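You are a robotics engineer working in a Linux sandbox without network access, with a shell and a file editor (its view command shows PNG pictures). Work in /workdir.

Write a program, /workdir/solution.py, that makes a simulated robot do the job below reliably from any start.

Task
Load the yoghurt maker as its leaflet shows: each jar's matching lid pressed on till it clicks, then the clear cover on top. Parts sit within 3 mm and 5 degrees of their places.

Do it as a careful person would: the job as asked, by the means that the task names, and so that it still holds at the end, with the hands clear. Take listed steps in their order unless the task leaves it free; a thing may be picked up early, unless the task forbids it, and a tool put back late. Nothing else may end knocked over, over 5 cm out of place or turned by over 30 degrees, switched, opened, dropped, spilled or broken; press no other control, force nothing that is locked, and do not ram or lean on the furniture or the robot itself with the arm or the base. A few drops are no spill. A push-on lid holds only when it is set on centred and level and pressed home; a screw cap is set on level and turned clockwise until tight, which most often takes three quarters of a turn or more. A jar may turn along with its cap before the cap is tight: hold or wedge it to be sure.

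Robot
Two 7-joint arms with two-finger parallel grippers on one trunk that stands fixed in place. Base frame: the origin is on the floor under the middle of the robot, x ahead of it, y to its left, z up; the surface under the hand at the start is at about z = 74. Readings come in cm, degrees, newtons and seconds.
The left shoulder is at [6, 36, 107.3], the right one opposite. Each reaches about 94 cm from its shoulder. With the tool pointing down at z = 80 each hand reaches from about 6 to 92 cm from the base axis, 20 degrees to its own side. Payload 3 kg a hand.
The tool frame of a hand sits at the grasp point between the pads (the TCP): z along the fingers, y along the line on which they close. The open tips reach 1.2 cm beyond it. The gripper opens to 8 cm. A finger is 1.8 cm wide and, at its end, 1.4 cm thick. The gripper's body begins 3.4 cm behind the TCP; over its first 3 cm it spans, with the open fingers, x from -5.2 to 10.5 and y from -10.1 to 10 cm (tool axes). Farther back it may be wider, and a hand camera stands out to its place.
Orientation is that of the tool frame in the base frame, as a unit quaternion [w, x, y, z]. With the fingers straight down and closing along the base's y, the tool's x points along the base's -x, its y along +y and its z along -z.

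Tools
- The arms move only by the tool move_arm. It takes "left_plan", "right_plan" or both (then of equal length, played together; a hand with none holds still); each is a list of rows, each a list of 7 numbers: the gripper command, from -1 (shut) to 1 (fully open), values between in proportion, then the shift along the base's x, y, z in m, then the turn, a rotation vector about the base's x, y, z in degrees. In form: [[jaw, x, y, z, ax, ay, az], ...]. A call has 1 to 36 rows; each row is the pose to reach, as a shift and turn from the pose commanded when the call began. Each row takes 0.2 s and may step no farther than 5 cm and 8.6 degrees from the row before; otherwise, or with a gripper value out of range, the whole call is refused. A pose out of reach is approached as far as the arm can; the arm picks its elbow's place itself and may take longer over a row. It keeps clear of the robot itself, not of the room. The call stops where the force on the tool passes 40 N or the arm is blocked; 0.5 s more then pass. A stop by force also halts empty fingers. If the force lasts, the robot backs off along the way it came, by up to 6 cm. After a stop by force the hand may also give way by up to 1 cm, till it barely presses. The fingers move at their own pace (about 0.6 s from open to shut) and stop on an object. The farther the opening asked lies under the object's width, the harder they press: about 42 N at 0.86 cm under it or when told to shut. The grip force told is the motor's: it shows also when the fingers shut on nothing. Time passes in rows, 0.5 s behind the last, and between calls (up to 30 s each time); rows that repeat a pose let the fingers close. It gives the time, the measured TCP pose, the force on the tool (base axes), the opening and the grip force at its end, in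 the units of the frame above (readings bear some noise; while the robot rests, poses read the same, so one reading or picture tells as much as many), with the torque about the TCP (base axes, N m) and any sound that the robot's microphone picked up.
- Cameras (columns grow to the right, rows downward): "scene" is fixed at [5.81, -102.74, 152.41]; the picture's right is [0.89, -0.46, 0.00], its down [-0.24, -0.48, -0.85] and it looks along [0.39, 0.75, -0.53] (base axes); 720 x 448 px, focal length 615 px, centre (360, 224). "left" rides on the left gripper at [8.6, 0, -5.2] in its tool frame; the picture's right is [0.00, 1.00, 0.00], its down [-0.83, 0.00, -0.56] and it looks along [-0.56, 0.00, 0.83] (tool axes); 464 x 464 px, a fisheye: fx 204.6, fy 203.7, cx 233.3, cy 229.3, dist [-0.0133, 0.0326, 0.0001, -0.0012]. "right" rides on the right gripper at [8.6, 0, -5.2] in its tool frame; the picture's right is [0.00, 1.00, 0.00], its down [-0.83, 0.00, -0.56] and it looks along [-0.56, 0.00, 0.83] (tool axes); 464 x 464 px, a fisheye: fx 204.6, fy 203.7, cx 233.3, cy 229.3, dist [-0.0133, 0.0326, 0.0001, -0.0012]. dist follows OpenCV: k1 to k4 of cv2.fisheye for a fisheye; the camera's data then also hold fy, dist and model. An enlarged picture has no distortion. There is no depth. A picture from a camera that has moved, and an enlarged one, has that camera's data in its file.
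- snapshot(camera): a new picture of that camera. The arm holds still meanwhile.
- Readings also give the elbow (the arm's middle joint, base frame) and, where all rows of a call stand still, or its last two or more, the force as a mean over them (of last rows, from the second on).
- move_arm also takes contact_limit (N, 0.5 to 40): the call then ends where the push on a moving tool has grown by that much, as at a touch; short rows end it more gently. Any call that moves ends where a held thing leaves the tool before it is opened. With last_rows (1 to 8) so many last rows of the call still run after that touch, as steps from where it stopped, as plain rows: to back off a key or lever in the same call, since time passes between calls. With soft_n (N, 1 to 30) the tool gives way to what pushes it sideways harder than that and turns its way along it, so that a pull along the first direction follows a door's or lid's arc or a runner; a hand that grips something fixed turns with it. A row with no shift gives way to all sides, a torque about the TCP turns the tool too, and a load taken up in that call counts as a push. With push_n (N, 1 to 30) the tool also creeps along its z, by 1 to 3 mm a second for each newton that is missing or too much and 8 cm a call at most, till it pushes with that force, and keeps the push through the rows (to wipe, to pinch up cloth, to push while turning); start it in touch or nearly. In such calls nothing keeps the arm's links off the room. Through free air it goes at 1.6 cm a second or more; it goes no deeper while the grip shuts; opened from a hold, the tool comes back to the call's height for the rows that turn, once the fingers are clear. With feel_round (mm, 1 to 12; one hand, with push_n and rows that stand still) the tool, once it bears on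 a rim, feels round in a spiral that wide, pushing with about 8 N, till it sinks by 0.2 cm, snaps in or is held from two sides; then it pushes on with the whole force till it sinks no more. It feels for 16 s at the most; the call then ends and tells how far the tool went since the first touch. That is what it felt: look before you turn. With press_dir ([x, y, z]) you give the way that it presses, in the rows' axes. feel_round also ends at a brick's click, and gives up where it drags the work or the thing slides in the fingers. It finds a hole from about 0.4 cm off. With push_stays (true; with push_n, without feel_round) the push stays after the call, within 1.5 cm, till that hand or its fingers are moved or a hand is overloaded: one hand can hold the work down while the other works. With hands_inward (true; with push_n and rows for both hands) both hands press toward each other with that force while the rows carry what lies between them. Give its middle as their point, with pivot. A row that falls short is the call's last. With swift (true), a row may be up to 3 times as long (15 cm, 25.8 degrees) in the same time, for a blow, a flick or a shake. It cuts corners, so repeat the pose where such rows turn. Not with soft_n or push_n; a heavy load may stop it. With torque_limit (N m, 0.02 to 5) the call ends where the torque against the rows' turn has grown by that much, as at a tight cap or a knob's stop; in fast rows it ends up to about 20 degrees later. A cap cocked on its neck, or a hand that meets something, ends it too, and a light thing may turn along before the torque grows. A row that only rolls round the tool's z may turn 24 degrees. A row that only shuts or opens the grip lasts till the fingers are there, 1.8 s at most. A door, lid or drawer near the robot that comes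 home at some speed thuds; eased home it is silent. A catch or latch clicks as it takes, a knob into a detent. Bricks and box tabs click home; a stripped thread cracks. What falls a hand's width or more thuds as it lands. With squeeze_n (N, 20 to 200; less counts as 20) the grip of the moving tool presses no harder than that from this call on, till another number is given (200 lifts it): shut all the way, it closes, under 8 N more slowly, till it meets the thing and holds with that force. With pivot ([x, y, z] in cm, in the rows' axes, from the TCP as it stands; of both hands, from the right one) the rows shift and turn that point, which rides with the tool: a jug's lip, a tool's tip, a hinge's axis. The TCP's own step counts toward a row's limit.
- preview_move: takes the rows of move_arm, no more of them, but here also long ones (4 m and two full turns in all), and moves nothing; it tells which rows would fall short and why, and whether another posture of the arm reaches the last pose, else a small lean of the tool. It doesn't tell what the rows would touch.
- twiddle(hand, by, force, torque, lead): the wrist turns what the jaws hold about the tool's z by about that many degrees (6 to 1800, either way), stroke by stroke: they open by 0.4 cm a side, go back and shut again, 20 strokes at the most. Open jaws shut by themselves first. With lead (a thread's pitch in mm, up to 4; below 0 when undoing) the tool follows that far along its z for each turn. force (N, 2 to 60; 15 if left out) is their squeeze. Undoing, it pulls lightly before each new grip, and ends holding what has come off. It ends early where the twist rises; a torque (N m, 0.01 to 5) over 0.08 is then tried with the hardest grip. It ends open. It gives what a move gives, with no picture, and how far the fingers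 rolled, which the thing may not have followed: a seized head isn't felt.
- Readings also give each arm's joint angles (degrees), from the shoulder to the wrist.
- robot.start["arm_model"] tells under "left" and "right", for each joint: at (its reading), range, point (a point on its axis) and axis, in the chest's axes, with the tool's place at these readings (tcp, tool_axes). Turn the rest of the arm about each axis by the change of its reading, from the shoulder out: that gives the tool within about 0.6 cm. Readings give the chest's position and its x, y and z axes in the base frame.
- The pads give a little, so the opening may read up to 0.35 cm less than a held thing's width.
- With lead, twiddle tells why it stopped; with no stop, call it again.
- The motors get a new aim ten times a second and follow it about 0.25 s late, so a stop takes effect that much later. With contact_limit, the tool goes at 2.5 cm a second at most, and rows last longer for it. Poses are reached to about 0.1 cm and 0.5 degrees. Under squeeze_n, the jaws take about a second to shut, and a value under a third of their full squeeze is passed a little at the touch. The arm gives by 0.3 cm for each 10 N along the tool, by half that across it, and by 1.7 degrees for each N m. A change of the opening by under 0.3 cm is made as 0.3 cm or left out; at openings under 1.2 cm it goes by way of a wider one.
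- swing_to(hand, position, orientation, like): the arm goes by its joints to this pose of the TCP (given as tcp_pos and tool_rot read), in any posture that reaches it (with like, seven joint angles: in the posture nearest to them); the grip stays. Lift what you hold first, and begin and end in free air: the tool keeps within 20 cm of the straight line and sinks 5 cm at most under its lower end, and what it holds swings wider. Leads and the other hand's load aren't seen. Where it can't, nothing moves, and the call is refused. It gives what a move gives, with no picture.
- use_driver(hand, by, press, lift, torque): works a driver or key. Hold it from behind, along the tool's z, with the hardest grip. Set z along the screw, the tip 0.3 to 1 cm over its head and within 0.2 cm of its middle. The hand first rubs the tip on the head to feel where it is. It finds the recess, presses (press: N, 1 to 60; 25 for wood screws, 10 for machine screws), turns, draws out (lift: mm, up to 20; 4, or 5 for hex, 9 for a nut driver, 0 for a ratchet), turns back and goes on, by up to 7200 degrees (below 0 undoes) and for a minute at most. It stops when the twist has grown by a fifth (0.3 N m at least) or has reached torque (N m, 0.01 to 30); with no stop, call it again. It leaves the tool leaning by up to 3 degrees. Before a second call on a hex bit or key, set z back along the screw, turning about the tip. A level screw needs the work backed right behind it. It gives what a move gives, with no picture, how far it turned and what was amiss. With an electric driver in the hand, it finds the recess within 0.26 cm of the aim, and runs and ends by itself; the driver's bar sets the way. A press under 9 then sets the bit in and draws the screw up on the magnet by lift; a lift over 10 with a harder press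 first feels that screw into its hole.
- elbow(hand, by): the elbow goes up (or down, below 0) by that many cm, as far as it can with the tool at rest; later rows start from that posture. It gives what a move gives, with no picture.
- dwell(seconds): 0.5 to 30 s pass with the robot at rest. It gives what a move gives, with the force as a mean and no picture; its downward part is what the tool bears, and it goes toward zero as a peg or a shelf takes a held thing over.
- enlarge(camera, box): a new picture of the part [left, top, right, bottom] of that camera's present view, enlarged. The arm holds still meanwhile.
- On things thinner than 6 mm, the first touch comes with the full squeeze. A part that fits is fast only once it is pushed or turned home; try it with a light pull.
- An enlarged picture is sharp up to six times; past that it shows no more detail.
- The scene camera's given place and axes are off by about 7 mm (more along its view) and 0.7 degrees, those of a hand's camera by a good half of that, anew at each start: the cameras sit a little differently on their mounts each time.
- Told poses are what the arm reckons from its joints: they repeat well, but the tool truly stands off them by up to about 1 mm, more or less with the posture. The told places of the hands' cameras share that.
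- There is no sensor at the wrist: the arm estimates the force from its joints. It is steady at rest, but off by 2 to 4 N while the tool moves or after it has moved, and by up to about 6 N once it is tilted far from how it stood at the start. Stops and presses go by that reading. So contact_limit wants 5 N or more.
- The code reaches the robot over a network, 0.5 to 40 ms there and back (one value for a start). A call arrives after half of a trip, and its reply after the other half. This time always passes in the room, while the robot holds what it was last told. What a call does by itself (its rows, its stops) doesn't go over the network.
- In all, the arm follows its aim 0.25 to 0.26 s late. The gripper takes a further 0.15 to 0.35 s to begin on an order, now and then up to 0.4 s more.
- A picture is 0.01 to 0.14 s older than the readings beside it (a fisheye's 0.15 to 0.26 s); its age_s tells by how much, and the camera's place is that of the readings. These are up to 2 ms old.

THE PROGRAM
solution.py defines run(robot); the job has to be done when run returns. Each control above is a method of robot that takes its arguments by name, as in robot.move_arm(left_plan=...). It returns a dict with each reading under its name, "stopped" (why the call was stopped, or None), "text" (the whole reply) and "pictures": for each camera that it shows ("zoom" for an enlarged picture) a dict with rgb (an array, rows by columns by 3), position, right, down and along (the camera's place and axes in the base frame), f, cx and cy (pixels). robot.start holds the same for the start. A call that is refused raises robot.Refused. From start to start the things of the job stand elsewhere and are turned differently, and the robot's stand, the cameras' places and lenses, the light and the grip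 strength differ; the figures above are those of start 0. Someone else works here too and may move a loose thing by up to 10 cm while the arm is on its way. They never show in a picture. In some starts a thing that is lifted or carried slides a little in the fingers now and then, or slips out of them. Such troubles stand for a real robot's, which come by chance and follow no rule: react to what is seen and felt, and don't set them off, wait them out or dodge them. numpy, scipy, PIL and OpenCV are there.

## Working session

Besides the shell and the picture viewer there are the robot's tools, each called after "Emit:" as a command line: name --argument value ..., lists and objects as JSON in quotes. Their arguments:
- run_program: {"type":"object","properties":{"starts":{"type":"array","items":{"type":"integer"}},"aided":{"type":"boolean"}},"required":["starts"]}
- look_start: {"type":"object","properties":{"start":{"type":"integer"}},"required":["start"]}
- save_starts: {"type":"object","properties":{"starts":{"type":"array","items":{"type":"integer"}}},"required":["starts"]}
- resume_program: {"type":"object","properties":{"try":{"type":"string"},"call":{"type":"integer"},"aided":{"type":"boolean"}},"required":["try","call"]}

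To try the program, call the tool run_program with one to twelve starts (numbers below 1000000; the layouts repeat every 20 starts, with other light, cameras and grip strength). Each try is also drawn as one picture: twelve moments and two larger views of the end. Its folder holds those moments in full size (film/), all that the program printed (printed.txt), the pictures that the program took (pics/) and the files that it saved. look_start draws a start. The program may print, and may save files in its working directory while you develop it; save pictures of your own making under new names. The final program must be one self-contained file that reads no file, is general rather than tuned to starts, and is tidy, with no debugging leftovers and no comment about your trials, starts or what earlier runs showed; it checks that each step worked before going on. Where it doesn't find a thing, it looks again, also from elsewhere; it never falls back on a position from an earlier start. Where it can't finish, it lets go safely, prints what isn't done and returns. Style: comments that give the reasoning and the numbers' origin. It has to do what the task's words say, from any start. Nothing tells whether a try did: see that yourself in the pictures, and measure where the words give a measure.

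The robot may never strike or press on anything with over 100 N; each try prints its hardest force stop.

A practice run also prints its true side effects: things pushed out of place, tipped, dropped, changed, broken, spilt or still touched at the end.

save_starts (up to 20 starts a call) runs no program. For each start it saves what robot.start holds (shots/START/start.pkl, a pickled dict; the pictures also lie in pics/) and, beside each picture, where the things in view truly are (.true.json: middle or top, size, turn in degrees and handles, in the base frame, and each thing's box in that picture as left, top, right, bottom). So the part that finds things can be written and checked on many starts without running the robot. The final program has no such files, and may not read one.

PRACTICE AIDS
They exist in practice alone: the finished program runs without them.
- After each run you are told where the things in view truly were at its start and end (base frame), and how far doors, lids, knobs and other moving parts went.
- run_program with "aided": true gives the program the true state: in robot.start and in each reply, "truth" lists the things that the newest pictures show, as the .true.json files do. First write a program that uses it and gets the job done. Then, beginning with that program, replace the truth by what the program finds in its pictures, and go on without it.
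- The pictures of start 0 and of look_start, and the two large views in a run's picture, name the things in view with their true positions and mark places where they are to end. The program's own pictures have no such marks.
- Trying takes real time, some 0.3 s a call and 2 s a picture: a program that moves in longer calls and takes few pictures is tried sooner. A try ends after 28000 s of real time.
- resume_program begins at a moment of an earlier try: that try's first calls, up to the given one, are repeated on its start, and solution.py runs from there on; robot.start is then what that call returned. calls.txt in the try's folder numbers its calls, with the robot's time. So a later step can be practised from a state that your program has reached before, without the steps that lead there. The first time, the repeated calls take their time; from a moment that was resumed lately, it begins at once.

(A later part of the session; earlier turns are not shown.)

View /workdir/dev/a.png

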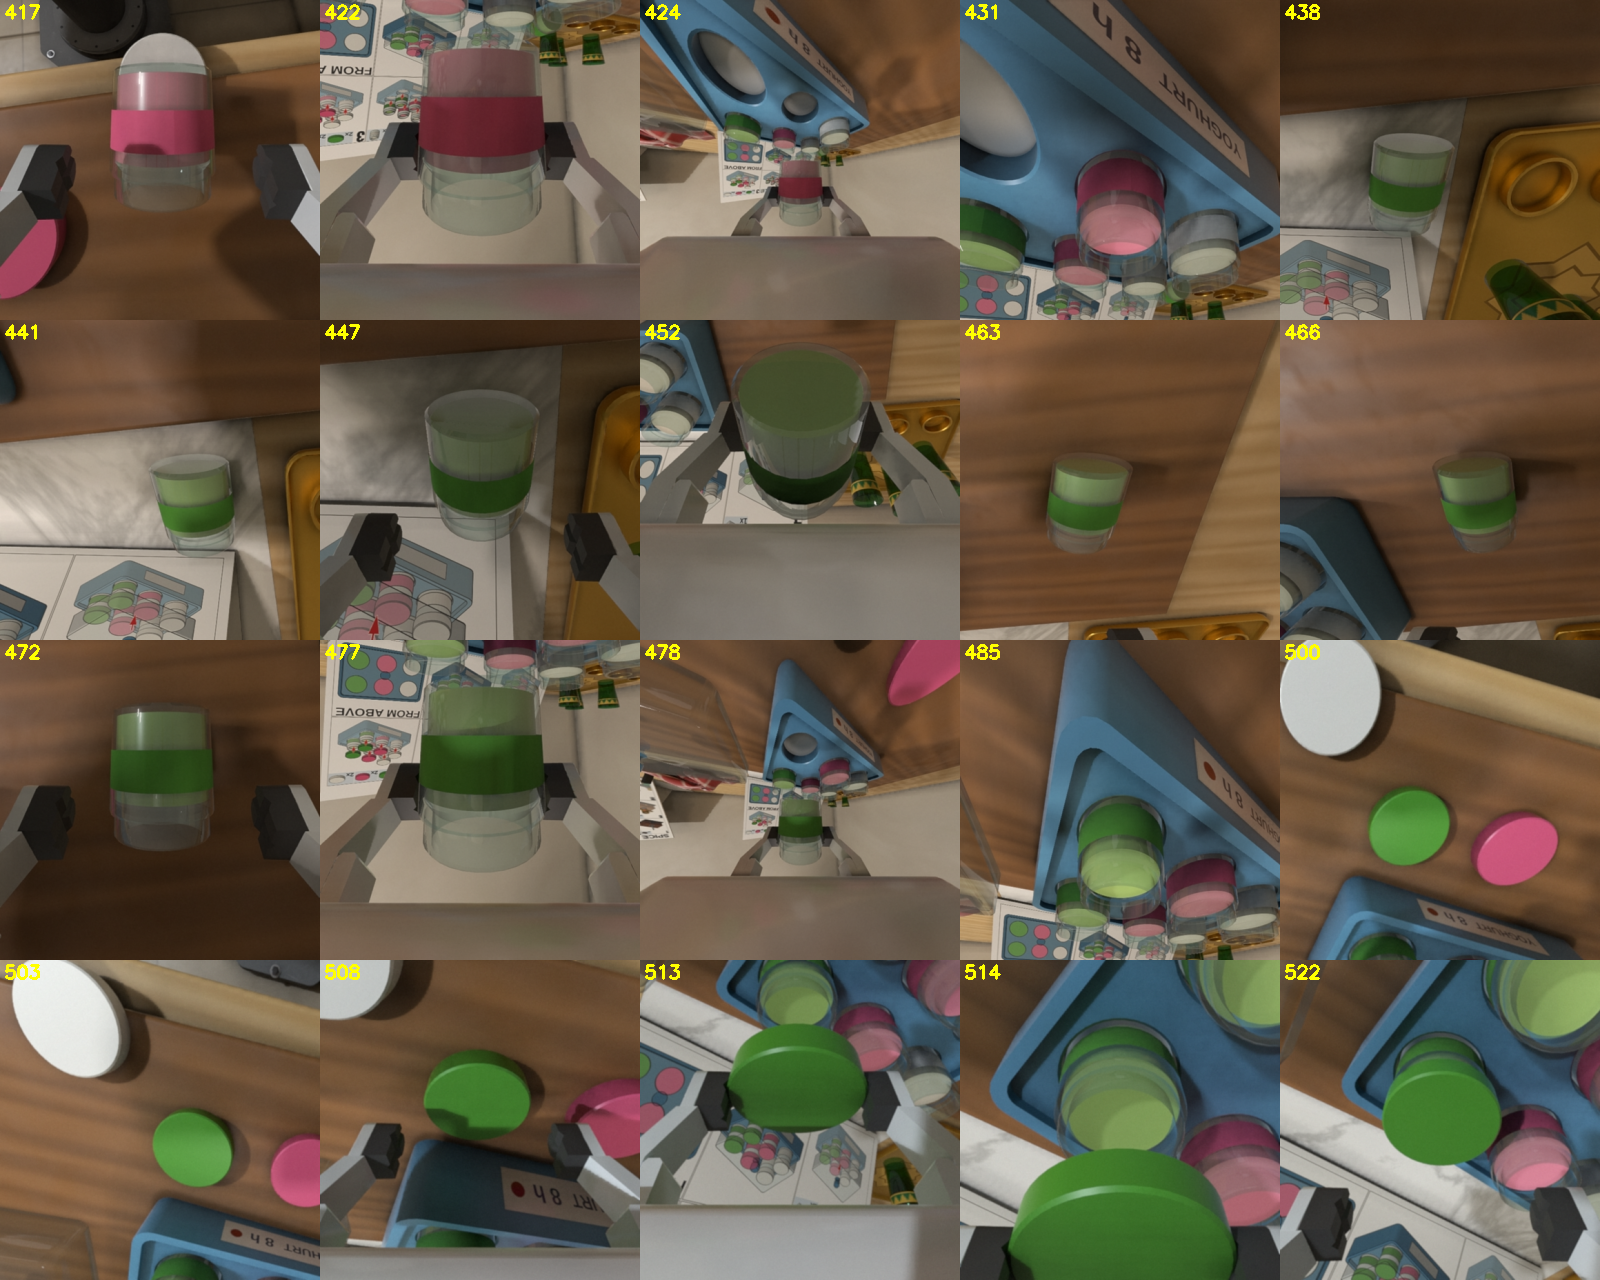

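View /workdir/runs/030_start611/film.png

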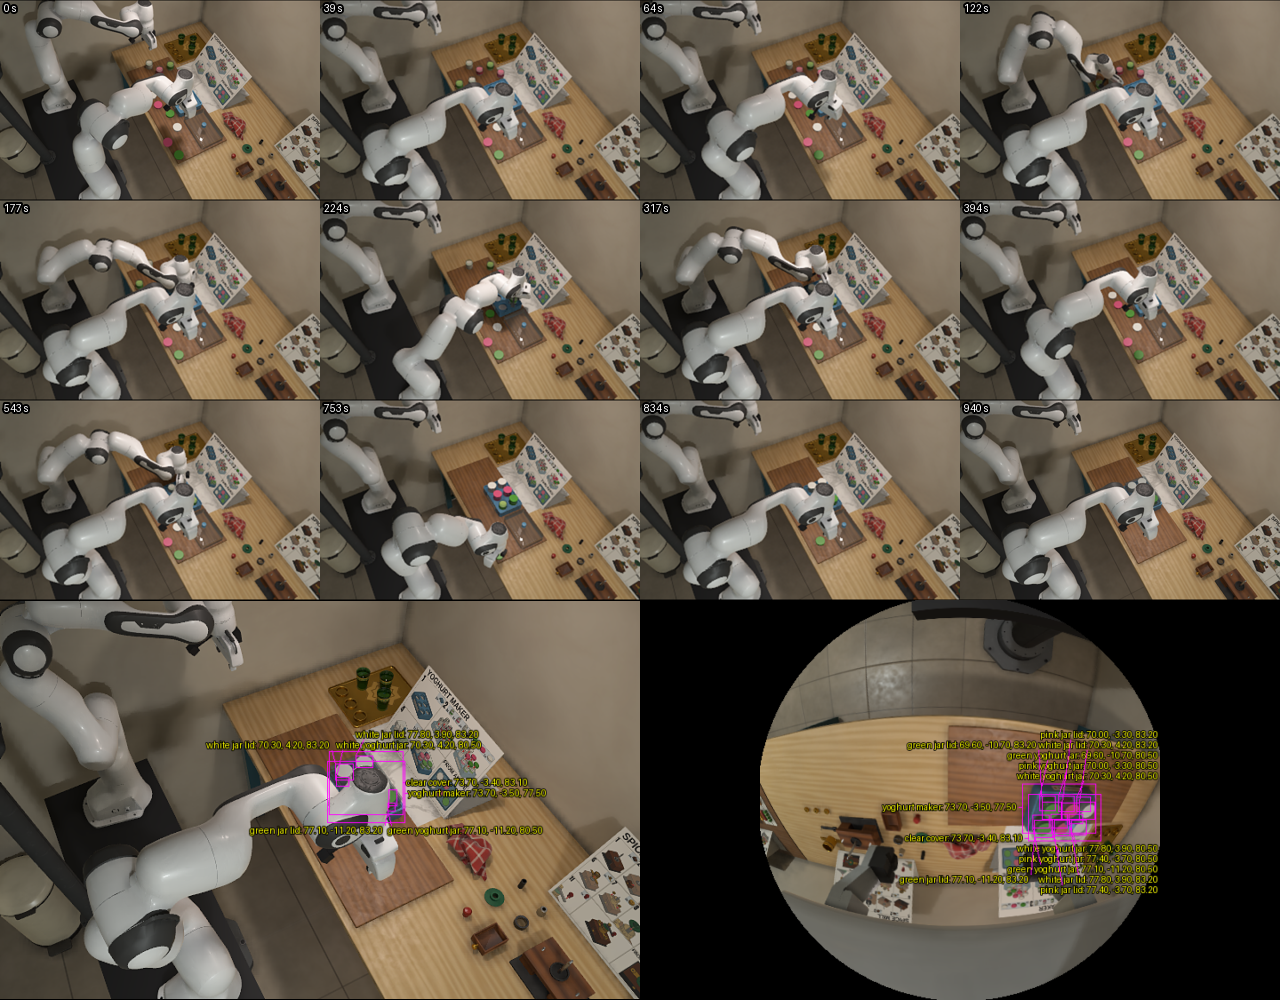

